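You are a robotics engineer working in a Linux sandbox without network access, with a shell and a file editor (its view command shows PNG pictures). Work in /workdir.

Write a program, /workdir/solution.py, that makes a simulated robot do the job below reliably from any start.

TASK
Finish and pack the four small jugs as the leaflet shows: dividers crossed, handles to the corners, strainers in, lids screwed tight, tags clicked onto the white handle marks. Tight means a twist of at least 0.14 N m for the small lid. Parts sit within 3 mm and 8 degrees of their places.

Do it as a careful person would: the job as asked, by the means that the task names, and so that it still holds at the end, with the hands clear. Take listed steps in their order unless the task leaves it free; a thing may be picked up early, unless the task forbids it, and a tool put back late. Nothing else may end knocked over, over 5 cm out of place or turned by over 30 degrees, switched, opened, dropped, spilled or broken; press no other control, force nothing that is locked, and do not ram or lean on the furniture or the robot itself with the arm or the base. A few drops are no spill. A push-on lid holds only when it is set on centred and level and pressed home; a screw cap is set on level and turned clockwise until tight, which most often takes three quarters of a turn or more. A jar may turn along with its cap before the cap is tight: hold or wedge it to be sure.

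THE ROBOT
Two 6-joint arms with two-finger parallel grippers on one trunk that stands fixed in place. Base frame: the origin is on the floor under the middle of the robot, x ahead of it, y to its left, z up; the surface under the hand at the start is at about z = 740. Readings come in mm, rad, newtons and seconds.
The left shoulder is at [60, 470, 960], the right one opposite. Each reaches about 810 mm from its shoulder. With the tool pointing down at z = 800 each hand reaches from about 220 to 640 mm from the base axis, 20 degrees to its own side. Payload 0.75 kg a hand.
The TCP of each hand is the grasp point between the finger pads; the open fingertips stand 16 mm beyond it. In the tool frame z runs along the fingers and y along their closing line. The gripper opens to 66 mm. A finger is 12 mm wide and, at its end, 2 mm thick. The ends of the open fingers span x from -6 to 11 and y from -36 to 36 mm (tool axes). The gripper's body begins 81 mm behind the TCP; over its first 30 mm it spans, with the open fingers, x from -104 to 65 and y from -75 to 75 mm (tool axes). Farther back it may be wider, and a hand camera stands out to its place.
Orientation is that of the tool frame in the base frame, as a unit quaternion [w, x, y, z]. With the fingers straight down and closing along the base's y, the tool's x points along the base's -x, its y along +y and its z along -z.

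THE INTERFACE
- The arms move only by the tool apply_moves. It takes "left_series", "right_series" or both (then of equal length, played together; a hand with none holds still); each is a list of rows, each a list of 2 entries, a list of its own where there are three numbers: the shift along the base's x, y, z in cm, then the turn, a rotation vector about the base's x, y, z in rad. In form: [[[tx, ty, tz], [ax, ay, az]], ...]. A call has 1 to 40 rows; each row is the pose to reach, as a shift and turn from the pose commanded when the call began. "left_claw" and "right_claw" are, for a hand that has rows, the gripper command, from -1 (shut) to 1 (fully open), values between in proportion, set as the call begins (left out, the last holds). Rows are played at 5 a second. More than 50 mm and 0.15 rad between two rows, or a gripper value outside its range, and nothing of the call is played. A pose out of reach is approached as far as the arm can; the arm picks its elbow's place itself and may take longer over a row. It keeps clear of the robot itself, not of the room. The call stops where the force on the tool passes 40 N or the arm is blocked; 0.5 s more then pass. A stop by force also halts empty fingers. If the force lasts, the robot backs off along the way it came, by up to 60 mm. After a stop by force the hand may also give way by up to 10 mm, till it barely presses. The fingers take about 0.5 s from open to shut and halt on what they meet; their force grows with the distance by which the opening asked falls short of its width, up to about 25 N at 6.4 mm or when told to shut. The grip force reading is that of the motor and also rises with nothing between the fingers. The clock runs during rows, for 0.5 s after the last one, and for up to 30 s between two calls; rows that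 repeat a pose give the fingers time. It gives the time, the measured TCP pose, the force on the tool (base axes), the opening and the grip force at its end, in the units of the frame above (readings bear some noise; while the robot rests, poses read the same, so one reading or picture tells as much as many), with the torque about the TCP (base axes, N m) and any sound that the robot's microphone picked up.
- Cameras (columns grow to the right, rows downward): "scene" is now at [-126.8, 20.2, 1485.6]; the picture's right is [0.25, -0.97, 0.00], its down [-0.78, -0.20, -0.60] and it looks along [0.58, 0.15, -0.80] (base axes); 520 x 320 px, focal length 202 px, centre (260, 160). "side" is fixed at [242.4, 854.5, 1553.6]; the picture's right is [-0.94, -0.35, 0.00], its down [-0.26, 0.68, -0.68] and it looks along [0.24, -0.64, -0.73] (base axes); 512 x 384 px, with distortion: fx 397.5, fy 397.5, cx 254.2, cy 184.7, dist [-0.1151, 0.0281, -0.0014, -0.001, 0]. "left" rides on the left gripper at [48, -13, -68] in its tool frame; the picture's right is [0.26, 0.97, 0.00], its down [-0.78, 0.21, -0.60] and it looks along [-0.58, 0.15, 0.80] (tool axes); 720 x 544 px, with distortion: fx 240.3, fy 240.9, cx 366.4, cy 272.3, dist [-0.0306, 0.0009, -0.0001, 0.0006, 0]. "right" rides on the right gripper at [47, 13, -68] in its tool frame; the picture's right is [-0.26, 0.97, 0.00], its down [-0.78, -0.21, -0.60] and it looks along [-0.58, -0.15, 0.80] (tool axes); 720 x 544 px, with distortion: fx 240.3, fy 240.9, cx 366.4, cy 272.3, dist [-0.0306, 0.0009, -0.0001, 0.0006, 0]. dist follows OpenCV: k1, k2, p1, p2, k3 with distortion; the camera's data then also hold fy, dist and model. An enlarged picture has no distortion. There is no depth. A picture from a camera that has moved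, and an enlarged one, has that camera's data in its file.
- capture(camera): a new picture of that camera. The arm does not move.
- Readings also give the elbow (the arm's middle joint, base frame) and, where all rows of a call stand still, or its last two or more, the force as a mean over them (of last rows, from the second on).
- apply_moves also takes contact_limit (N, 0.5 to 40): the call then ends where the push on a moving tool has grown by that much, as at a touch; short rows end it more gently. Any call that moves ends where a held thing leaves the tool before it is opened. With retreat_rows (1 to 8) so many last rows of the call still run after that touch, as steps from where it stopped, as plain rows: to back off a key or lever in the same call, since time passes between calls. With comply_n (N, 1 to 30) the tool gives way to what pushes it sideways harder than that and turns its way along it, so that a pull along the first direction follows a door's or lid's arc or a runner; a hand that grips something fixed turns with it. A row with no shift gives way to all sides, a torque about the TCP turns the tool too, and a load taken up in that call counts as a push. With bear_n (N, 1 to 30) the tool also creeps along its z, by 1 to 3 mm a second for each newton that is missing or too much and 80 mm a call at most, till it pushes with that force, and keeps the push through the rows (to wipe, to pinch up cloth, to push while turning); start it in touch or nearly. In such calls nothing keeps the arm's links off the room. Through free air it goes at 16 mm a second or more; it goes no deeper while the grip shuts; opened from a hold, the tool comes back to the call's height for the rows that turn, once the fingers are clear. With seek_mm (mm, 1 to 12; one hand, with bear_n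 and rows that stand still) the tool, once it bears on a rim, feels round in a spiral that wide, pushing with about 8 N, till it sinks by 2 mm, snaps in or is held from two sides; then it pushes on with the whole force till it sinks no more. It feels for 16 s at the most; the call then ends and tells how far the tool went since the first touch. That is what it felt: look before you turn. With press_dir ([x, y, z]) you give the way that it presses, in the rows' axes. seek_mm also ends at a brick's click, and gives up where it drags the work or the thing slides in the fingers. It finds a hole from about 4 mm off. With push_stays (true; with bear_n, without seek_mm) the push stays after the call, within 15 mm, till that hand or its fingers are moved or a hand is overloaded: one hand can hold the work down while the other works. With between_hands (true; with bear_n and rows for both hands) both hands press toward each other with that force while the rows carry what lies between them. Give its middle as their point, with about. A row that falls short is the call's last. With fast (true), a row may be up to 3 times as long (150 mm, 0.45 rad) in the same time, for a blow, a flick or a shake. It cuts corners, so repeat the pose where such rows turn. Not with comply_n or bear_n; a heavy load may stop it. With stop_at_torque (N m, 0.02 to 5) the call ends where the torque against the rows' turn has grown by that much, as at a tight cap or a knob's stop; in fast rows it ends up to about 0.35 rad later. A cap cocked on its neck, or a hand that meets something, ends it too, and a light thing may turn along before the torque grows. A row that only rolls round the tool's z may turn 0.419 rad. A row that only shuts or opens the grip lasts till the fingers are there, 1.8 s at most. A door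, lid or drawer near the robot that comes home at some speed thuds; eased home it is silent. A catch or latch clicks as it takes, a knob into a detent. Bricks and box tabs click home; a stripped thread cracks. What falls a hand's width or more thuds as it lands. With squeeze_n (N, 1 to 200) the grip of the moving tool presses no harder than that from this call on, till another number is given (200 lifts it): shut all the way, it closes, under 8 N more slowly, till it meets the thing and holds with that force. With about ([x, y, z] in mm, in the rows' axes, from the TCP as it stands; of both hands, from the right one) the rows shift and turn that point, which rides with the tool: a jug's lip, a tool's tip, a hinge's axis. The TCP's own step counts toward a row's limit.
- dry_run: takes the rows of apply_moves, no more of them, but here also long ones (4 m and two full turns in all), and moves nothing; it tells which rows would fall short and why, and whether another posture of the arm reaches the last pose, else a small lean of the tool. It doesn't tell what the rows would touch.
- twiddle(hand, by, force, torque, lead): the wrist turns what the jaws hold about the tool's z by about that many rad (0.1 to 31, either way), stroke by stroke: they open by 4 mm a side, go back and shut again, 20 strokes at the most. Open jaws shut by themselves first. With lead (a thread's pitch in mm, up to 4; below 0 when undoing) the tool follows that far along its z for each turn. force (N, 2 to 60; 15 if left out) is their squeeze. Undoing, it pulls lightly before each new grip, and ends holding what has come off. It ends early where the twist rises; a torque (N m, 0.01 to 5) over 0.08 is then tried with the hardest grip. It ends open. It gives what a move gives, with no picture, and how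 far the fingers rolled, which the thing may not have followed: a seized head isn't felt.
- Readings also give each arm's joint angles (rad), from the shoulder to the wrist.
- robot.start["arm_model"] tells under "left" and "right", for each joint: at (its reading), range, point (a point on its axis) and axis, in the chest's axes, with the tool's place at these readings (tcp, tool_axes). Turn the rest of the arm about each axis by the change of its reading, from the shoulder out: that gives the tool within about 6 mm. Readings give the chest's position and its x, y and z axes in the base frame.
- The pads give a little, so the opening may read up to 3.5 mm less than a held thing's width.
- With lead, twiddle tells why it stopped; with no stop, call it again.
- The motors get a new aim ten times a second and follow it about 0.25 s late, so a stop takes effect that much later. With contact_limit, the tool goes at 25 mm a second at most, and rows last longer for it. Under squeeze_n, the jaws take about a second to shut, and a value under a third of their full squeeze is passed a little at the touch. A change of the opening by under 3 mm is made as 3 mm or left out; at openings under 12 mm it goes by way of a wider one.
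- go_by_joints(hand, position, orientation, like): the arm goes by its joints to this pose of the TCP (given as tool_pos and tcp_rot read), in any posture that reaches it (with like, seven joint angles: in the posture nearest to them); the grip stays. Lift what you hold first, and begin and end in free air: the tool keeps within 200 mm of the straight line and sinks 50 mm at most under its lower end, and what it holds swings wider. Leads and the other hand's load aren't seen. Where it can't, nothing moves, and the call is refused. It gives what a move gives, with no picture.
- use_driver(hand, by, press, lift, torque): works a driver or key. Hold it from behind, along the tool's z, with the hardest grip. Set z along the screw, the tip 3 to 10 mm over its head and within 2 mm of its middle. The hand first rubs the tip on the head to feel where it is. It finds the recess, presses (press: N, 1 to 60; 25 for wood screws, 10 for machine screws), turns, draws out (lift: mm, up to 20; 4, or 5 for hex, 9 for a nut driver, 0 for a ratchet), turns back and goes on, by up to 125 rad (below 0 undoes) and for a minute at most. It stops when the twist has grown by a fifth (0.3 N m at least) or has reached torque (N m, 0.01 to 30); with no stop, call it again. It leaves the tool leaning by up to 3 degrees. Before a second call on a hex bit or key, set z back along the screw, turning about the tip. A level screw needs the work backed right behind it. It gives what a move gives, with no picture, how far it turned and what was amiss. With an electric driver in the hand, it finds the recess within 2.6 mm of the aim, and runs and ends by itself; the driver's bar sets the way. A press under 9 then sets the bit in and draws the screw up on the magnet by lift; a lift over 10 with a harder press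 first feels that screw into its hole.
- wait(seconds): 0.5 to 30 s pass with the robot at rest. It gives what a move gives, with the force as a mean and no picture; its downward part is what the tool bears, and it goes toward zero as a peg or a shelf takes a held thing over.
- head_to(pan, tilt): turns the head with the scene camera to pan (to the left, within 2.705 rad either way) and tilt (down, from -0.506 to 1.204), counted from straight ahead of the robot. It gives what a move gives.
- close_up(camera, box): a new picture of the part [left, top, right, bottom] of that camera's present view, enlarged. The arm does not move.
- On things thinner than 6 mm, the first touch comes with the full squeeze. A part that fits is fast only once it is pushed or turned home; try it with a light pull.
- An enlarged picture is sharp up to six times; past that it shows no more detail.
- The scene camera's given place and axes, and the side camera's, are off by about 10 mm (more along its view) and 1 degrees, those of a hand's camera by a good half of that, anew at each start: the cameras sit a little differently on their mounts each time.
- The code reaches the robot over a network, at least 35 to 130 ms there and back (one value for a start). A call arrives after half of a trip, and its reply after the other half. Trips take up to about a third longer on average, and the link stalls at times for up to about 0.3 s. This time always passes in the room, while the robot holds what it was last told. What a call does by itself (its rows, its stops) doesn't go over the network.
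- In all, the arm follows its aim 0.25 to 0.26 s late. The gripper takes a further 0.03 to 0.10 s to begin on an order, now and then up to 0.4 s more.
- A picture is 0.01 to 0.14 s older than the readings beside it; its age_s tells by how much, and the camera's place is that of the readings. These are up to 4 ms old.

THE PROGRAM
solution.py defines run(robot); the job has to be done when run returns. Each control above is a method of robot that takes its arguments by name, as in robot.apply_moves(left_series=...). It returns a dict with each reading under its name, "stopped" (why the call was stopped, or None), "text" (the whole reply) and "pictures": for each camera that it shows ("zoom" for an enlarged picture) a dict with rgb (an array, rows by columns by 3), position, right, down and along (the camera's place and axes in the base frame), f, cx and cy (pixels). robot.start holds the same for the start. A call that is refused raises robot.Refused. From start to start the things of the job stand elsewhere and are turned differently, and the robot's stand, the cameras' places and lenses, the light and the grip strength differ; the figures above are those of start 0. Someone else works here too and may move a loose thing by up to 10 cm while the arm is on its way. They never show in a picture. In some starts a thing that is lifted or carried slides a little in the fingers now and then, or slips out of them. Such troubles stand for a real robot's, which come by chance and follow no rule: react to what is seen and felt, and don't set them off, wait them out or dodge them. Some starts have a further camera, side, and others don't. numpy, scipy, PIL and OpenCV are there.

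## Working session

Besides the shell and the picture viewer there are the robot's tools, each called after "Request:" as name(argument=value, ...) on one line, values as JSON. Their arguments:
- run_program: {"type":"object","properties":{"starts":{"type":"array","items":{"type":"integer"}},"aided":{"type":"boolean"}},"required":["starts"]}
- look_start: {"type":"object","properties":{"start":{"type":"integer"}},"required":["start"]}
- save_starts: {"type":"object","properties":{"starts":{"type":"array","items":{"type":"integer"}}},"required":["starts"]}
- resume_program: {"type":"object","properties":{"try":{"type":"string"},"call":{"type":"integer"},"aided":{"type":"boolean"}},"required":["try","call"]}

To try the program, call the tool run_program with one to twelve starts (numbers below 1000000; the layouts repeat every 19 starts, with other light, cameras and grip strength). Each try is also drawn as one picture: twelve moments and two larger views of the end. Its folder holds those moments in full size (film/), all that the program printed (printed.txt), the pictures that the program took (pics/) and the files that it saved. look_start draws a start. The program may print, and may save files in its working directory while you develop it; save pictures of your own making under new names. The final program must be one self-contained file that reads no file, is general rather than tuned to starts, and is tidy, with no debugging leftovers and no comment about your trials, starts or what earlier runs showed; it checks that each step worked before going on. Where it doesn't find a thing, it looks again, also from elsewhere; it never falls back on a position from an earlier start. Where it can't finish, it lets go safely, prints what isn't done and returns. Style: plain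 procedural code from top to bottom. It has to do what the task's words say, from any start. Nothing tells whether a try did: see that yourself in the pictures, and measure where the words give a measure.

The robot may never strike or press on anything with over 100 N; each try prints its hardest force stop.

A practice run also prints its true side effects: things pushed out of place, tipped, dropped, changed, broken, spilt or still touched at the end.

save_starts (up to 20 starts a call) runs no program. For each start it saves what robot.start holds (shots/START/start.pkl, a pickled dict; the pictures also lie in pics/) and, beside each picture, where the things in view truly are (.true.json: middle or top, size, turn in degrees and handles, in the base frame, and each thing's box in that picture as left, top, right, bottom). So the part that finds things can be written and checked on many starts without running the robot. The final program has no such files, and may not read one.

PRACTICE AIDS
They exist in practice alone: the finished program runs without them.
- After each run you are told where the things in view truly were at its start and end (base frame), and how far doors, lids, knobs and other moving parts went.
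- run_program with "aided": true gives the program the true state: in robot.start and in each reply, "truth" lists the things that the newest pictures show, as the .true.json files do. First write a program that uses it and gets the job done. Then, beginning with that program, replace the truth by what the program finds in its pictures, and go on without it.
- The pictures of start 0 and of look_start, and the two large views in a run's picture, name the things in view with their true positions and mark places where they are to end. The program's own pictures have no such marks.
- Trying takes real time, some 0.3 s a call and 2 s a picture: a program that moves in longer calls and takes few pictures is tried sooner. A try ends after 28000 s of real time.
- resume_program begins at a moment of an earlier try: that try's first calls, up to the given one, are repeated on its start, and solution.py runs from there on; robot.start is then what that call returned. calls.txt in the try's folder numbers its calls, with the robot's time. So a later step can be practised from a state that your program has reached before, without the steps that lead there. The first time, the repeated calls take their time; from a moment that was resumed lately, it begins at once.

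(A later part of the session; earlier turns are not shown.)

```bash
cd /workdir && wc -l src/*.py && cat src/76_lids.py src/68_carton.py
```

```text
   371 src/10_arm.py
   149 src/20_camera.py
   261 src/30_edges.py
   168 src/40_shapes.py
    68 src/45_find.py
    52 src/50_calibrate.py
   121 src/55_space.py
   175 src/58_locate.py
   195 src/60_grasp.py
    92 src/65_relay.py
   107 src/68_carton.py
    76 src/70_dividers.py
    33 src/72_jugs.py
    43 src/74_strainers.py
   123 src/76_lids.py
    91 src/78_tags.py
    80 src/90_job.py
  2205 total


# ---------------------------------------------------------------- lids

THREAD_START, THREAD_TURN = 163.0, 360.0    # the lid's height as its thread takes, and the turn from there
THREAD_END = 159.5
SNUG, TIGHT = 0.17, 0.235                   # N m as read; the wrist's friction adds up to 0.05


def wrist(hand):
    return np.degrees(read_joints(hand)[5])


def roll(degrees, step, **options):
    """Turns the left tool clockwise about its own axis; gives the angle by which it went."""
    aim, count, before = world["left"]["aim"], int(np.ceil(degrees / step)), wrist("left")
    stopped = play("left", [aim @ turn("z", degrees * k / count) for k in range(1, count + 1)], **options)
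    return wrist("left") - before, stopped


def twist_felt():
    return world["reply"]["left_moment"][2]


def set_lid_on(jug):
    """Sets a lid level into a jug's mouth, turned so that its lever will end over the handle."""
    def posed(z):
        return jug["pose"] @ standing(0, 0, z, THREAD_TURN)

    def upright_and_wound_back(grasp):
        wound = np.degrees(joints_for("left", posed(THREAD_START) @ grasp)[5])
        return np.inf if tilt_of(grasp) > 1 else max(0, wound) / 60

    lid, _ = fetch("lid", lambda: [posed(THREAD_START + 8)], 12, upright_and_wound_back)
    for _ in range(4):
        hover("left", lambda: posed(RIM + 18), jug)
        foot = lid["grasp"][:3, 3]
        settle("left", holding("left", posed(RIM + 7)), 0.8, foot)
        left = lower("left", holding("left", posed(THREAD_START)), foot, 6, 5)
        trace("LEFT", float(left), between(posed(THREAD_START), lid["pose"]))  # DBG
        if left < 4:
            lid["on"], lid["turned"] = jug, 0.0
            return
        go("left", above("left", tool("left"), 12), 5)
    raise Trouble("a lid does not go into its jug")


def release_lid(lid):
    """Lets go of a lid that sits in its jug; the jug may have gone along with it."""
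    jug, held = lid["on"], lid["pose"]
    along = max(0, lid["turned"] - THREAD_TURN)
    relocate(jug, standing(*held[:2, 3], jug["pose"][2, 3], yaw_of(jug["pose"]) - along))
    lid["turned"] -= along
    lid["pose"] = standing(*carry(jug["pose"], (0, 0, THREAD_START - lid["turned"] / 120)), yaw_of(held))
    let_go("left", 66, 58)


def regrip(lid):
    """Takes a lid that sits in its jug anew, upright and with the wrist wound back."""
    def plan():
        upright = [grasp for grasp, _ in grasps("lid") if tilt_of(grasp) < 1]
        return 0, min(upright, key=lambda grasp: wrapped(np.degrees(joints_for("left", lid["pose"] @ grasp)[5]) - 15)), None

    if holder(lid):
        release_lid(lid)
    pick("left", lid, plan)


def tighten(lid):
    """Screws a lid down till it stops. The hand presses on it, so that the jug stands firm on its place."""
    axis, lead = place_of(lid["on"])[:2, 3], np.zeros(2)

    def press(newtons):
        now = tool("left")
        lead[:] = np.clip(lead + 0.5 * (axis - now[:2, 3]), -6, 6)
        bear("left", pointing((*(axis + lead), now[2, 3]), yaw_of(now) + 180), -newtons * UP)

    fresh = holder(lid) and np.hypot(*lid["grasp"][:2, 3]) < 2 and tilt_of(lid["grasp"]) < 2
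    firm, stop_at, twists = False, -np.inf, []
    for _ in range(90):
        ahead = THREAD_TURN - lid["turned"]
        if not fresh or wrist("left") > 160 or (ahead < 200 and wrist("left") + ahead > 140 and not firm):
            regrip(lid)
            fresh, firm, lead[:] = True, False, 0
        if ahead > 30 and twist_felt() < SNUG:
            press(7)
            went, _ = roll(min(60, ahead - 25, 166 - wrist("left")), 8, stop_at_torque=0.2)
            firm = False
        else:
            if not firm:
                press(10)
            went, _ = roll(4 if twist_felt() < SNUG else 2, 2)
            firm = True
        lid["turned"] += went
        trace("TURN", float(lid["turned"]), "twist", float(twist_felt()), "Fz", float(force("left")[2]), lid["pose"][:3, 3])  # DBG
        twists.append(twist_felt())
        if twists[-1] > TIGHT + 0.1 or sum(twists[-3:]) / 3 > TIGHT or sum(twists[-8:]) / 8 > TIGHT - 0.03:
            if lid["turned"] > THREAD_TURN - 8 or lid["turned"] < stop_at + 10:
                return
            stop_at, fresh, twists = lid["turned"], False, []
    raise Trouble("a lid does not get tight")


def put_lid(cell):
    jug = jug_in(cell)
    if part_of(jug, "lid") is None:
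        draw_carton_near()
        set_lid_on(jug)
    lid = part_of(jug, "lid")
    if not lid.get("tight"):
        tighten(lid)
        release_lid(lid)
        in_place("left", lid)
        seen = lid["pose"]
        jug["pose"] = standing(*seen[:2, 3], jug["pose"][2, 3], yaw_of(jug["pose"]))
        in_place("left", jug)
        trace("RESULT", between(jug["pose"], seen), "jug", between(place_of(jug), jug["pose"]))  # DBG
        short = wrapped(yaw_of(seen) - yaw_of(jug["pose"]))
        if short > 5:
            lid["turned"] = THREAD_TURN - short
            raise Trouble("a lid is not screwed home")
        lid["pose"], lid["tight"] = jug["pose"] @ standing(0, 0, THREAD_END, np.clip(0.7 * short, -3, 3)), True
    centre(jug, 2.2)


# ---------------------------------------------------------------- the carton

# The cells in the order of filling, farthest from the left arm first, as places in the carton.
CELLS = [standing(CELL * x, CELL * y, FLOOR, np.degrees(np.arctan2(-y, -x))) for x, y in ((1, -1), (1, 1), (-1, -1), (-1, 1))]
FARTHEST = 562.0                # from the left shoulder to a jug whose lid the upright tool reaches


def the_carton():
    return things("carton")[0]


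def overreach(pose):
    """By how much a cell of the carton at this pose is too far away."""
    return max(np.linalg.norm((pose @ cell)[:2, 3] - world["left"]["shoulder"][:2]) for cell in CELLS) - FARTHEST


def pulls(carton):
    """Short, free shifts of the carton toward the left arm, the best first."""
    others = cKDTree(np.concatenate([carry(thing["pose"], DOTS[thing["kind"]]) for thing in world["things"]
                                     if not rests_on(thing, carton)]))
    walls = carry(carton["pose"], LOAD_DOTS["carton"])

    def cost(way):
        over, length = overreach(shift(*way) @ carton["pose"]), np.linalg.norm(way)
        return length + 5 * max(0, over + 10) + 100 * (over > 0) + 60 * (length > 45)

    ways = sorted((length * way for length in range(14, 170, 6) for way in radial(range(90, 200, 10))), key=cost)
    return [way for way in ways[:120] if min(others.query(walls + share * way)[0].min() for share in (0.5, 1)) > 14]


def draw_carton_near():
    """Slides the carton toward the left arm by its wall, if a cell is out of that arm's reach."""
    carton = the_carton()

    def plan():
        for way in pulls(carton)[:12:3]:
            def off_centre(grasp):
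                return abs(np.cross(unit(way), (carton["pose"] @ grasp)[:3, 3] - carton["pose"][:3, 3])[2]) / 15

            best = best_grasp("left", carton, carton["pose"], [shift(*way) @ carton["pose"]], 50, off_centre)
            if best[0] < np.inf:
                return best
        return np.inf, None, None

    for _ in range(2):
        if world["left"]["held"] or overreach(carton["pose"]) < 0 or plan()[0] == np.inf:
            return
        goal, height = pick("left", carton, plan), carton["pose"][2, 3]
        go("left", holding("left", goal), 6)
        relocate(carton, shift(z=height - carton["pose"][2, 3]) @ carton["pose"])
        let_go("left", 20, 90)
        in_place("left", carton)
        trace("PULLED", between(goal, carton["pose"]), float(overreach(carton["pose"])))  # DBG


def place_of(thing):
    """Where a jug or a divider is to stand."""
    return the_carton()["pose"] @ thing["cell"]


def plan_in_carton(thing):
    return best_grasp("left", thing, thing["pose"], [place_of(thing)], WALL_TOP + 8 if thing["on"] is None else 12)


def release_in_carton(thing):
    relocate(thing, shift(z=place_of(thing)[2, 3] - thing["pose"][2, 3]) @ thing["pose"])
    thing["on"] = the_carton()
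    let_go("left", WIDTHS[thing["kind"]][1], 85)


def stand(thing):
    """Lets the held jug or divider down on its place from just above it."""
    foot = thing["grasp"][:3, 3]
    servo("left", holding("left", place_of(thing) @ shift(1, 0, 10)), foot)
    settle("left", holding("left", place_of(thing) @ shift(z=5)), 0.8, foot, 10, 3.5)
    trace("LEFT", between(place_of(thing), thing["pose"]))  # DBG
    release_in_carton(thing)


def off_place(thing):
    """Looks from above at a jug or a divider in the carton; gives how far it is off, 8 degrees counting as 3 mm."""
    away = (tool("left") - thing["pose"])[:3, 3]
    if np.hypot(*away[:2]) > 70 or away[2] < TOPS[thing["kind"]][0] + 45:
        cost, grasp, _ = plan_in_carton(thing)
        if cost == np.inf:
            raise Trouble("a %s in the carton is out of reach" % thing["kind"])
        travel("left", above("left", thing["pose"] @ grasp, 85), WIDTHS[thing["kind"]][1])
    in_place("left", the_carton())
    in_place("left", thing)
    off = inverse(place_of(thing)) @ thing["pose"]
    trace("OFF", thing["kind"], off[:3, 3], float(yaw_of(off)))  # DBG
    return max(np.hypot(*off[:2, 3]), np.hypot(*(off @ shift(-20))[:2, 3] + (20, 0)), abs(yaw_of(off)) * 3 / 8)


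def centre(thing, within):
    """Measures how a jug or a divider stands in the carton, and sets it right where it is off."""
    for attempt in range(5):
        if not holder(thing):
            if off_place(thing) < within + (2.8 - within) * attempt / 4:
                return
            pick("left", thing, lambda: plan_in_carton(thing))
            go("left", above("left", tool("left"), 12), 4)
        check_hold("left")
        stand(thing)
    raise Trouble("a %s does not stay on its place" % thing["kind"])
```

```bash
cd /workdir && cat src/00* src/10_arm.py
```

```text
"""Packs four small jugs into their display carton as the leaflet shows.

Lengths are in mm, poses are 4 x 4 matrices in the base frame, and angles are in
degrees except for joint angles, which are in rad.
"""
import itertools

import cv2
import numpy as np
from scipy.spatial import ConvexHull, cKDTree
from scipy.spatial.transform import Rotation

TABLE = 740.0
HANDS = ("left", "right")
UP = np.array([0.0, 0.0, 1.0])

# Everything that is known at present: the robot, its last reply, the arms and the things.
world = {}


class Trouble(Exception):
    """A step did not work."""


# ---------------------------------------------------------------- poses

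def shift(x=0.0, y=0.0, z=0.0):
    pose = np.eye(4)
    pose[:3, 3] = x, y, z
    return pose


def turn(axis, degrees):
    """A turn about the axis "x", "y" or "z"."""
    i, j = {"x": (1, 2), "y": (2, 0), "z": (0, 1)}[axis]
    c, s = np.cos(np.radians(degrees)), np.sin(np.radians(degrees))
    pose = np.eye(4)
    pose[i, i], pose[i, j], pose[j, i], pose[j, j] = c, -s, s, c
    return pose


def twist(six):
    """The pose of a shift (mm) and a rotation vector (degrees)."""
    pose = shift(*six[:3])
    pose[:3, :3] = cv2.Rodrigues(np.radians(np.asarray(six[3:], float)))[0]
    return pose


def untwist(pose):
    return np.r_[pose[:3, 3], np.degrees(Rotation.from_matrix(pose[:3, :3]).as_rotvec())]


def inverse(pose):
    back = np.eye(4)
    back[:3, :3] = pose[:3, :3].T
    back[:3, 3] = -pose[:3, :3].T @ pose[:3, 3]
    return back


def carry(pose, points):
    return np.asarray(points, float) @ pose[:3, :3].T + pose[:3, 3]


def nudged(pose, six):
    """The pose shifted and turned about its own origin, along the base's axes."""
    out = pose.copy()
    out[:3, :3] = twist(six)[:3, :3] @ pose[:3, :3]
    out[:3, 3] += six[:3]
    return out


def between(start, end):
    """The nudge that takes one pose to another."""
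    angle = Rotation.from_matrix(end[:3, :3] @ start[:3, :3].T).as_rotvec()
    return np.r_[end[:3, 3] - start[:3, 3], np.degrees(angle)]


def standing(x, y, z, yaw):
    return shift(x, y, z) @ turn("z", yaw)


def yaw_of(pose):
    return np.degrees(np.arctan2(pose[1, 0], pose[0, 0]))


def tilt_of(pose):
    return np.degrees(np.arccos(min(1.0, abs(pose[2, 2]))))


def wrapped(degrees, period=360.0):
    return (degrees + period / 2) % period - period / 2


def unit(vectors):
    return vectors / np.sqrt(np.einsum("...i,...i", vectors, vectors) + 1e-18)[..., None]


def pointing(point, yaw, lean=0.0, toward=0.0):
    """A tool pose: fingers down, turned by yaw, then leaning toward a compass heading."""
    return (shift(*point) @ turn("z", toward) @ turn("y", -lean) @ turn("z", yaw - toward)
            @ turn("y", 180))


# ---------------------------------------------------------------- kinematics

UPPER_ARM = np.array([59.6, 0.0, 300.0])
FOREARM, HAND_LENGTH = 300.0, 199.7
JOINT_SIGNS = {"left": np.array([-1, 1, 1, -1, 1, -1]), "right": np.ones(6)}
CAMERA_SEAT = {"left": (47.55, -12.55, -67.5), "right": (47.55, 12.55, -67.5)}
JOINT_LOW = np.radians([-170, -100, 27, -100, 12, -170])
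JOINT_HIGH = np.radians([170, 67, 170, 100, 122, 170])


def chain(hand, joints):
    """A point on each joint's axis, the axes, and the tool's pose."""
    links = (None, None, UPPER_ARM, (0, 0, FOREARM), None, None)
    frame = shift(*world[hand]["shoulder"])
    points, axes = [], []
    for axis, link, angle in zip("zyyzyz", links, np.degrees(joints)):
        if link is not None:
            frame = frame @ shift(*link)
        frame = frame @ turn(axis, angle)
        points.append(frame[:3, 3])
        axes.append(frame[:3, "xyz".index(axis)])
    return np.array(points), np.array(axes), frame @ shift(z=HAND_LENGTH)


def jacobian(hand, joints, point):
    """Shift of a point that rides on the tool, and the tool's turn (rad), for each joint."""
    points, axes, _ = chain(hand, joints)
    return np.r_[np.cross(axes, point - points).T, axes.T]


def joints_for(hand, pose):
    """The joint angles of a tool pose; out of reach, the arm is stretched toward it."""
    wrist = pose[:3, 3] - HAND_LENGTH * pose[:3, 2] - world[hand]["shoulder"]
    upper, crank = np.linalg.norm(UPPER_ARM), np.arctan2(UPPER_ARM[0], UPPER_ARM[2])
    cosine = (wrist @ wrist - upper ** 2 - FOREARM ** 2) / (2 * upper * FOREARM)
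    bend = np.arccos(np.clip(cosine, -1, 1))
    heading = np.arctan2(wrist[1], wrist[0])
    lift = (np.arctan2(np.hypot(*wrist[:2]), wrist[2])
            - np.arctan2(FOREARM * np.sin(bend), upper + FOREARM * np.cos(bend)))
    rest = (turn("z", np.degrees(heading)) @ turn("y", np.degrees(lift + bend))).T @ pose
    return np.array([heading, lift - crank, bend + crank, np.arctan2(rest[1, 2], rest[0, 2]),
                     np.arccos(np.clip(rest[2, 2], -1, 1)), np.arctan2(rest[2, 1], -rest[2, 0])])


def leeway(hand, pose):
    """How far (degrees) the tightest joint is from its limit; below zero, out of reach."""
    joints = joints_for(hand, pose)
    return np.degrees(min((joints - JOINT_LOW).min(), (JOINT_HIGH - joints).min()))


def bearing(hand, point):
    away = np.asarray(point[:2]) - world[hand]["shoulder"][:2]
    return np.degrees(np.arctan2(away[1], away[0]))


def read_pose(hand):
    reply = world["reply"]
    pose = shift(*reply[hand + "_tool_pos"])
    pose[:3, :3] = Rotation.from_quat(np.roll(reply[hand + "_tcp_rot"], -1)).as_matrix()
    return pose


def read_joints(hand):
    """The joint readings, blended with the finer reading of the tool's place."""
    joints = np.array(world["reply"][hand + "_joint angles"])[[0, 1, 3, 4, 5, 6]] * JOINT_SIGNS[hand]
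    pose = chain(hand, joints)[2]
    miss = between(pose, read_pose(hand))
    weight = np.array([4, 4, 4, 800, 800, 800])
    slope = jacobian(hand, joints, pose[:3, 3]) * weight[:, None]
    pull = slope.T @ (np.r_[miss[:3], np.radians(miss[3:])] * weight)
    return joints + np.linalg.solve(slope.T @ slope + 1e6 * np.eye(6), pull)


def joints_now(hand):
    return read_joints(hand) + world[hand]["zero"]


def tool(hand):
    """Where the tool truly is."""
    return chain(hand, joints_now(hand))[2]


def gap(hand):
    return world["reply"][hand + "_finger_gap"]


def force(hand):
    return np.array(world["reply"][hand + "_ft_force"])


def set_up(robot):
    world.clear()
    world.update(robot=robot, reply=robot.start, things=[], snapped=False)
    for hand in HANDS:
        shoulder = np.add(robot.start["arm_model"][hand]["point"][1], robot.start["chest position"])
        arm = world[hand] = {"shoulder": np.round(shoulder), "zero": np.zeros(6), "bias": np.zeros(6),
                             "way": np.zeros(6), "held": None, "aim": read_pose(hand)}
        camera = given_pose(robot.start["pictures"][hand])
        arm["mount"] = inverse(tool(hand)) @ camera
        arm["mount"][:3, 3] = CAMERA_SEAT[hand]
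        arm["given mount"], arm["lens"] = arm["mount"], lens_of(robot.start["pictures"][hand])
        arm["given offset"] = shift(*(carry(tool(hand), CAMERA_SEAT[hand]) - camera[:3, 3]))


# ---------------------------------------------------------------- motion

def friction(hand, joints):
    """The middle and half width (rad) of the band in which each joint rests off its command."""
    points, axes, pose = chain(hand, joints)
    out = np.cross(axes[1], UP)
    masses = 0.83 * points[2] + 0.57 * points[3] + 0.6 * carry(pose, (-15, 0, -90))
    load = 9.81e-3 * (masses - 2.0 * points[1]) @ out
    middle = np.radians([0, 0.18 * load, 0.3, 0, 0.1, 0]) + world[hand]["bias"]
    return middle, np.radians([0.09, 0.05 + 0.11 * abs(load), 0.35, 0.1, 0.1, 0.05])


def command(hand, joints, way):
    """The commanded pose that brings the joints to these angles; way: where in its band each one is."""
    middle, half = friction(hand, joints)
    return chain(hand, joints - world[hand]["zero"] - middle + half * way)[2]


def learn(hand, moved):
    """Sets the friction bands to what the readings show; moved: each joint's last move."""
    arm = world[hand]
    middle, half = friction(hand, joints_now(hand))
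    lag = read_joints(hand) - joints_for(hand, arm["aim"])
    arm["way"] = np.where(np.abs(moved) > np.radians(0.12), np.sign(moved), np.clip((middle - lag) / half, -1, 1))
    arm["bias"] += lag - middle + half * arm["way"]


def play(hand, aims, **options):
    """Sends commanded poses to the robot as rows; gives the reason if the arm did not get there."""
    arm = world[hand]
    rows = []
    for aim in aims:
        step = between(arm["aim"], aim)
        rows.append([list(step[:3] / 10), list(np.radians(step[3:]))])
    if "claw" in options:
        options[hand + "_claw"] = options.pop("claw")
    world["reply"] = world["robot"].apply_moves(**{hand + "_series": rows}, **options)
    arm["aim"] = aims[-1]
    world["snapped"] = world["snapped"] or "snap" in world["reply"]["text"]
    if arm["held"]:
        relocate(arm["held"], tool(hand) @ arm["held"]["grasp"])
    trace("play", hand, len(rows), options)  # DBG
    stopped, lag = world["reply"]["stopped"], between(arm["aim"], read_pose(hand))
    if not stopped and (np.linalg.norm(lag[:3]) > 45 or np.linalg.norm(lag[3:]) > 10):
        stopped = "it fell short"
    if stopped:
        arm["aim"] = read_pose(hand)
        arm["way"], arm["bias"] = np.zeros(6), np.zeros(6)
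    return stopped


def drive(hand, aims, **options):
    """Plays commanded poses in calls of allowed rows; gives the reason if it was stopped."""
    last, rows = world[hand]["aim"], []
    for aim in aims:
        step = between(last, aim)
        count = int(max(np.linalg.norm(step[:3]) / 48, np.linalg.norm(step[3:]) / 8.3)) + 1
        rows += [nudged(last, step * k / count) for k in range(1, count + 1)]
        last = aim
    for _ in range(len(rows)):
        far = [np.linalg.norm(between(world[hand]["aim"], row)[3:]) > 160 for row in rows[:40]]
        count = far.index(True) if any(far) else len(far)
        stopped = play(hand, rows[:count], **options)
        rows = rows[count:]
        if stopped or not rows:
            return stopped


def follow(hand, poses, **options):
    """Takes the tool through free air along poses, with commands that make up for weight and friction."""
    last, way, aims = joints_now(hand), world[hand]["way"], []
    run = np.zeros(6)
    for pose in poses:
        joints = joints_for(hand, pose)
        if joints[2] < np.radians(18):
            raise Trouble("a place is out of the %s hand's reach" % hand)
        run = np.where((joints - last) * run >= 0, run, 0) + joints - last
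        way = np.clip(way + (joints - last) / np.radians(0.25), -1, 1)
        aims.append(command(hand, joints, way))
        last = joints
    stopped = drive(hand, aims + aims[-1:], **options)
    if stopped:
        raise Trouble("the %s arm was stopped: %s" % (hand, stopped))
    learn(hand, run * (np.abs(run) > np.radians(0.7)))


def line(start, end, step=25.0):
    """Tool poses along the straight way between two poses."""
    way = between(start, end)
    count = int(max(np.linalg.norm(way[:3]) / step, np.linalg.norm(way[3:]) / min(7, step / 2))) + 1
    return [nudged(start, way * k / count) for k in range(1, count + 1)]


def arc(hand, start, end):
    """Tool poses between two poses: the wrist goes straight, and the tool turns about the vertical."""
    joints = np.degrees(joints_for(hand, end) - joints_for(hand, start))
    whole = end[:3, :3] @ start[:3, :3].T
    yaw = np.degrees(np.arctan2(whole[1, 0] - whole[0, 1], whole[0, 0] + whole[1, 1]))
    yaw = joints[0] - joints[5] + wrapped(yaw - joints[0] + joints[5])
    lean = between(start, turn("z", -yaw) @ end)[3:]
    first, last = (carry(pose, (0, 0, -HAND_LENGTH)) for pose in (start, end))
    count = int(max(np.linalg.norm(last - first) / 30, (abs(yaw) + np.linalg.norm(lean)) / 7)) + 1
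    poses = []
    for share in np.linspace(0, 1, count + 1)[1:]:
        pose = turn("z", share * yaw) @ nudged(start, np.r_[0, 0, 0, share * lean])
        pose[:3, 3] = first + share * (last - first) + HAND_LENGTH * pose[:3, 2]
        poses.append(pose)
    return poses


def go(hand, pose, step=25.0, **options):
    follow(hand, line(tool(hand), pose, step), **options)


def servo(hand, pose, point=(0, 0, 0), level=5.0):
    """One fine step toward a pose.

    The wrist stands in for small reversals of the shoulder and elbow, if the level is then off by no more than so many mm.
    """
    arm, joints = world[hand], joints_now(hand)
    change = exact = joints_for(hand, pose) - joints
    if np.abs(change).max() > np.radians(40) or np.linalg.norm((pose - tool(hand))[:3, 3]) > 80:
        raise Trouble("the %s hand is not where it has to be" % hand)
    slope = jacobian(hand, joints, carry(pose, point)) * np.array([1, 1, 0.25, 50, 50, 50])[:, None]
    free, wanted = np.ones(6, bool), slope @ change
    for _ in range(2):
        free &= ~((change * arm["way"] < 0) & (np.abs(change) < np.radians([0, 0.7, 0.9, 0, 0, 0])))
        change = np.zeros(6)
        change[free] = np.linalg.lstsq(slope[:, free], wanted, rcond=None)[0]
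    if abs(slope[2] @ (change - exact)) > 0.25 * level:
        change = exact
    change *= np.abs(change) > np.radians(0.02)
    way = np.where(change * arm["way"] < 0.4 * np.abs(change), 0.4 * np.sign(change), arm["way"])
    aim = command(hand, joints + change, way)
    stopped = drive(hand, line(arm["aim"], aim, 8) + [aim])
    if stopped:
        raise Trouble("the %s arm was stopped: %s" % (hand, stopped))
    if np.linalg.norm(force(hand)) > 32:
        arm["way"], arm["bias"] = np.zeros(6), np.zeros(6)
        drive(hand, [command(hand, joints_now(hand), arm["way"])])
        raise Trouble("the %s hand presses on something" % hand)
    learn(hand, joints_now(hand) - joints)
    miss = between(tool(hand) @ shift(*point), pose @ shift(*point))  # DBG
    trace("servo", "miss", miss, "asked", np.degrees(change), "got", np.degrees(joints_now(hand) - joints), "way", arm["way"])  # DBG


def settle(hand, pose, within=0.7, point=(0, 0, 0), tries=8, level=4.0):
    """Corrects the arm till a point of the tool is within so many mm, sideways and in level, of where the pose has it."""
    for _ in range(tries):
        now = tool(hand) @ shift(*point)
        miss = between(now, pose @ shift(*point))
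        if np.hypot(*miss[:2]) < within and abs(miss[2]) < level and np.linalg.norm(miss[3:]) < 1.5:
            return True
        if force(hand)[2] > 12:
            break
        share = 0.7 if np.hypot(*miss[:2]) < 2.5 else 0.9
        servo(hand, nudged(now, share * miss) @ shift(*-np.array(point)), point, 0.9 * level)
    return False


def grip(hand, opening, **options):
    """Sets the fingers to an opening (mm) while the arm holds still."""
    play(hand, [world[hand]["aim"]] * 4, claw=np.clip(opening / 33 - 1, -1, 1), **options)
    return gap(hand)cat: 'src/00*': No such file or directory
```

```bash
cd /workdir && cat src/55_space.py src/58_locate.py
```

```text
# ---------------------------------------------------------------- room to move

DOTS = {kind: dotted(solids, 4) for kind, solids in SOLIDS.items()}
LOAD_DOTS = {kind: dotted(solids, 8) for kind, solids in SOLIDS.items()}
FINGER_DOTS, BODY_DOTS = dotted(FINGER[1], 5), dotted(BODY, 12)
ROOMY = 30.0


def things(*kinds):
    return [thing for thing in world["things"] if thing["kind"] in kinds]


def rests_on(thing, support):
    return thing is not None and (thing is support or rests_on(thing["on"], support))


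def other_hand(hand):
    return HANDS[1 - HANDS.index(hand)]


def hand_dots(hand, pose, opening):
    """Balls (x, y, z, radius) that make up a hand and its forearm."""
    finger = FINGER_DOTS + (0, opening / 2, 0)
    elbow, wrist = chain(hand, joints_for(hand, pose))[0][2:4]
    parts = ((carry(pose, np.r_[finger, finger * (1, -1, 1)]), 0), (carry(pose, BODY_DOTS), 3),
             (np.linspace(elbow, wrist, 12), 40))
    return np.concatenate([np.c_[dots, np.full(len(dots), radius)] for dots, radius in parts])


def obstacles(hand, *skipped):
    """What a hand has to keep clear of: the things that it doesn't hold, and the other hand."""
    dots = [carry(thing["pose"], DOTS[thing["kind"]]) for thing in world["things"]
            if not rests_on(thing, world[hand]["held"]) and not any(thing is one for one in skipped)]
    other = other_hand(hand)
    dots.append(hand_dots(other, tool(other), gap(other))[:, :3])
    return cKDTree(np.concatenate(dots), balanced_tree=False, compact_nodes=False)


def clearance(tree, balls):
    near = tree.query(balls[:, :3], distance_upper_bound=ROOMY + 40)[0]
    return min(ROOMY, (np.minimum(near, balls[:, 2] - TABLE) - balls[:, 3]).min())


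def room(hand, pose, opening, tree):
    """The clearance of a hand at a pose, along with what it holds."""
    balls, held = hand_dots(hand, pose, opening), world[hand]["held"]
    if held:
        dots = carry(pose @ held["grasp"], LOAD_DOTS[held["kind"]])
        balls = np.r_[balls, np.c_[dots, np.zeros(len(dots))]]
    return clearance(tree, balls)


def within_reach(hand, pose, inward=0.0):
    """A pose, drawn toward the shoulder as far as is needed to reach it."""
    back = -radial(bearing(hand, carry(pose, (0, 0, -HAND_LENGTH))))[0]
    for distance in np.arange(inward, inward + 200, 4):
        if leeway(hand, shift(*distance * back) @ pose) > 0:
            break
    return shift(*distance * back) @ pose


def above(hand, pose, height):
    return within_reach(hand, shift(z=height) @ pose)


def clear_above(hand, pose):
    """A pose, raised till the hand and its load have room there."""
    tree = obstacles(hand)
    for rise in range(0, 240, 15):
        raised = above(hand, pose, rise)
        if room(hand, raised, gap(hand), tree) >= 20:
            break
    return raised


def route(hand, goal, opening):
    """Tool poses that lead to a goal up, across and down, by a short way with 20 mm of room or nearly so."""
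    start, tree = tool(hand), obstacles(hand)
    ends = [(pose[:3, 3], room(hand, pose, opening, tree)) for pose in (start, goal)]
    lowest, tightest = min(start[2, 3], goal[2, 3]), min(0, leeway(hand, start), leeway(hand, goal)) - 1
    best, cheapest = None, 25.0
    for inward, rise in sorted(itertools.product((0, 60, 120), (0, 30, 60, 100, 140, 180, 220, 260, 300)), key=sum):
        legs = []
        for pose, step in ((start, 10 if world[hand]["held"] else 25), (goal, 20)):
            height = max(0, lowest + rise - pose[2, 3])
            clear = above(hand, pose, min(height, 50))
            legs.append([pose] + line(pose, clear, step) + line(clear, within_reach(hand, shift(z=height) @ pose, inward), step))
        poses = legs[0][1:] + arc(hand, legs[0][-1], legs[1][-1]) + legs[1][::-1]
        poses = [pose for pose, then in zip(poses, poses[1:]) if np.abs(pose - then).max() > 1e-3] + [goal]
        joints = np.degrees([joints_for(hand, pose) for pose in [start] + poses])
        if np.abs(np.diff(joints, axis=0)).max() > 40 or min(leeway(hand, pose) for pose in poses) < tightest:
            continue
        cost = detour = (inward + rise) / 60
        for pose in poses[::-1]:
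            if cost >= cheapest:
                break
            free = room(hand, pose, opening, tree)
            if free < min([20] + [at_end - 2 + 0.25 * np.linalg.norm(pose[:3, 3] - place) for place, at_end in ends]):
                cost = max(cost, detour + (20 - free) ** 2 / 15 if free > 2.5 else np.inf)
        if cost < cheapest:
            best, cheapest = poses, cost
            chosen = inward, rise, cost - detour  # DBG
    if best is None:
        raise Trouble("the %s hand finds no free way" % hand)
    trace("route", hand, len(best), *chosen, [round(float(free)) for _, free in ends])  # DBG
    return best


def travel(hand, goal, opening=None):
    """Takes the tool to a pose round whatever is in the way, setting the fingers' opening as it goes."""
    if opening is None:
        follow(hand, route(hand, goal, gap(hand)))
    else:
        follow(hand, route(hand, goal, max(opening, gap(hand))), claw=opening / 33 - 1)


def rest(hand):
    if np.linalg.norm(between(tool(hand), REST[hand])[:3]) > 30:
        travel(hand, REST[hand])


# ---------------------------------------------------------------- keeping track of the things

ROUND = np.arange(0, 360, 10)
# For each kind: how many there are, the turns that are searched, and the least score of a find.
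STOCK = {"carton": (1, np.arange(-45, 45, 1), 0.3), "divider": (1, np.arange(-180, 0, 1), 0.3),
         "cross divider": (1, np.arange(-180, 0, 1), 0.3), "jug": (4, ROUND, 0.28), "lid": (4, ROUND, 0.25),
         "strainer": (4, (0,), 0.4), "rail": (1, np.arange(-110, -70, 1), 0.3), "tag": (4, (-90,), 0.22)}
# The ways in which a thing may have slid in the fingers: along the tool's x and z, and swung about its y.
SLIDES = ((0, 0, 0), (0, 6, 0), (0, 12, 0), (0, -6, 0), (7, 0, 0), (-7, 0, 0), (0, 0, 8), (0, 0, -8), (0, 0, 16), (0, 0, -16),
          (0, 0, 24), (0, 0, -24))
WORKTOP = np.array([(260, -400), (780, 740)])
LOOKOUTS = {"left": ((420, 560, 1060, 20, 5, 20), (560, 560, 1060, 0, 12, 0), (480, 330, 1080, -30, 10, -30),
                     (380, 120, 1020, -50, 15, -50)),
            "right": ((380, -280, 960, 10, 0, 0), (400, -60, 960, 50, 8, 50), (560, -240, 980, 20, 12, 20),
                      (560, -110, 980, 40, 20, 40))}


def relocate(thing, pose):
    """Gives a thing a new pose; what rests on it goes along."""
    change = pose @ inverse(thing["pose"])
    for other in world["things"]:
        if rests_on(other, thing):
            other["pose"] = twist(untwist(change @ other["pose"]))


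def unclaimed(found, kind, least, but=None):
    """Those of the candidates that reach a score, and are not where another thing of the sort is known to be."""
    sort = ("divider", "cross divider") if "divider" in kind else (kind,)
    taken = [thing["pose"][:2, 3] for thing in things(*sort) if thing is not but]
    return [pose for pose, score in found
            if score > least and all(np.linalg.norm(pose[:2, 3] - place) > 25 for place in taken)]


def refine(views, thing):
    """Fits a standing thing to the views that show it best."""
    def shown(view):
        return len(drawn(view, thing, thing["pose"])) / np.linalg.norm(view["pose"][:3, 3] - thing["pose"][:3, 3])

    views = sorted(views, key=shown)[-5:]
    pose = nudged(thing["pose"], fit(views, thing, (3, 3, 3, 0.1, 0.1, 3), 4)[0])
    thing["pose"] = standing(*pose[:3, 3], yaw_of(pose))


def take_stock(views):
    """Finds all things of the job; where some are missing, it looks again from elsewhere."""
    for attempt in range(3):
        for kind, (count, yaws, least) in STOCK.items():
            area = WORKTOP
            if kind == "tag":
                area = [rail["pose"][:2, 3] + ((-20, -140), (20, 140)) for rail in things("rail")]
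                area = area[0] if area else None
            if len(things(kind)) < count and area is not None:
                found = candidates(views, kind, TABLE + TOPS[kind][1], *area, yaws)
                trace("found", kind, *["(%d %d %d: %.2f)" % (p[0, 3], p[1, 3], yaw_of(p), s) for p, s in found[:count + 2]])  # DBG
                for pose in unclaimed(found, kind, least)[:count - len(things(kind))]:
                    thing = {"kind": kind, "pose": pose, "on": None}
                    world["things"].append(thing)
                    refine(views, thing)
        missing = [kind for kind in STOCK if len(things(kind)) < STOCK[kind][0]]
        if not missing:
            return
        views = []
        for hand in HANDS:
            for place in LOOKOUTS[hand]:
                lookout = within_reach(hand, pointing(place[:3], *place[3:]), 50 * attempt)
                follow(hand, arc(hand, tool(hand), lookout))
                views.append(look(hand))
            follow(hand, arc(hand, tool(hand), REST[hand]))
    raise Trouble("not found: " + ", ".join(missing))


def bounds(thing, pose, margin):
    dots = LOAD_DOTS[thing["kind"]]
    return carry(pose, list(itertools.product(*zip(dots.min(0) - margin, dots.max(0) + margin))))


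def holder(thing):
    return next((hand for hand in HANDS if world[hand]["held"] is thing), None)


def put(view, thing, pose):
    """Notes where a view shows a thing."""
    hand = holder(thing)
    if hand:
        thing["grasp"] = inverse(view["tools"][hand]) @ pose
    relocate(thing, pose)


def match(view, thing, reach, yaws):
    """Moves a thing to where a view shows it within reach (mm); gives the share of its outline found, or 0."""
    before, held = pose_in(view, thing), holder(thing)
    pose, best = before, 0.0
    level = {"tag": 2.5, "lid": 1.6, "strainer": 1.6, "rail": 0.05}.get(thing["kind"], 0.8)
    spread = (2, 2, 2, 3, 3, 3) if held else (3, 3, level, 0.15, 0.15, 3)
    searches = [(1.0, 0, (), 0), (0.92, reach, yaws, 0)]
    searches += [(0.6, reach, yaws, rise) for rise in (-4, 4) if thing["kind"] != "rail"]
    searches += [(0.84, 2, ROUND, 0)] * (thing["kind"] in ("jug", "lid") and not held and thing["on"] is None)
    for enough, area, turns, rise in searches:
        if best > enough:
            continue
        put(view, thing, pose if turns is ROUND else shift(z=rise) @ before)
        if area:
            put(view, thing, nudged(thing["pose"], search([view], thing, area, turns, 1.5 if area > 4 else 1.0)[0]))
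        nudge, _, found = fit([view], thing, spread, 2.5)
        if found > max(best + 0.03, 0.45):
            pose, best = nudged(thing["pose"], nudge), found
    trace("match", thing["kind"], pose[:3, 3], float(yaw_of(pose)), float(tilt_of(pose)), "by", between(before, pose), "found", float(best), float(found))  # DBG
    put(view, thing, pose if held else standing(*pose[:3, 3], yaw_of(pose)))
    return best


def spot(hand, thing, reach=8.0):
    """Takes a close look at a standing thing; tells whether it is near where it was thought to be."""
    yaws = {"jug": range(-16, 17, 4), "lid": range(-12, 13, 6), "strainer": (0,), "tag": (0,)}
    view = look(hand, bounds(thing, thing["pose"], reach))
    return match(view, thing, reach, yaws.get(thing["kind"], (-1.5, -0.7, 0, 0.7, 1.5)))


def find_again(hand, thing):
    """Searches for a thing that has been moved, first from here and then from other places."""
    kind, place = thing["kind"], thing["pose"][:3, 3].copy()
    z = TABLE + TOPS[kind][1]
    for k in range(6):
        if k:
            heading = bearing(hand, place) + (0, 0, 40, -40, 0, 60)[k]
            above = (place[0], place[1], max(z + TOPS[kind][0] + 130 + 15 * k, 960))
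            travel(hand, clear_above(hand, pointing(above, heading, 10, heading)))
        view = look(hand)
        found = candidates([view], kind, z, place[:2] - 130 - 25 * k, place[:2] + 130 + 25 * k, STOCK[kind][1])
        trace("found", kind, *["(%d %d %d: %.2f)" % (p[0, 3], p[1, 3], yaw_of(p), s) for p, s in found[:5]])  # DBG
        before = thing["pose"]
        for pose in unclaimed(found, kind, 0.6 * STOCK[kind][2], thing)[:2]:
            relocate(thing, pose)
            if spot(hand, thing) > 0.55:
                return
            relocate(thing, before)
    raise Trouble("a %s is not to be found" % kind)


def in_place(hand, thing, within=3.0):
    """Looks for a thing; tells whether it was within so many mm of where it was thought to be."""
    before = thing["pose"]
    if not spot(hand, thing):
        if holder(thing):
            raise Trouble("the %s is not in the hand" % thing["kind"])
        if thing["on"] is None:
            find_again(hand, thing)
        elif in_place(hand, thing["on"]) and not spot(hand, thing, 16):
            raise Trouble("a %s is not where it was put" % thing["kind"])
    change = between(before, thing["pose"])
    return np.linalg.norm(change[:2]) < within and abs(change[5]) < 2.5 * within


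def check_hold(hand):
    """Measures how the held thing sits in the fingers; tells whether it shows there."""
    thing = world[hand]["held"]
    view = look(hand, bounds(thing, tool(hand) @ thing["grasp"], 8))
    pads, before = shift(PAD, 0, TIP - 4), thing["grasp"]
    best, most = pose_in(view, thing), 0.4
    for x, z, swing in SLIDES:
        thing["grasp"] = shift(x, 0, z) @ pads @ turn("y", swing) @ inverse(pads) @ before
        for _ in range(2):
            pose = pose_in(view, thing)
            nudge, _, found = fit([view], thing, (2, 2, 2, 3, 3, 3), 3.5)
            put(view, thing, nudged(pose, nudge))
        if found > most:
            best, most = thing["pose"], found + 0.08
        if most > 0.75:
            break
    put(view, thing, best)
    found = most - 0.08  # DBG
    trace("hold", thing["kind"], "pose", thing["pose"][:3, 3], float(yaw_of(thing["pose"])), "tilt", float(tilt_of(thing["pose"])), "found", float(found))  # DBG
    return most > 0.4
```

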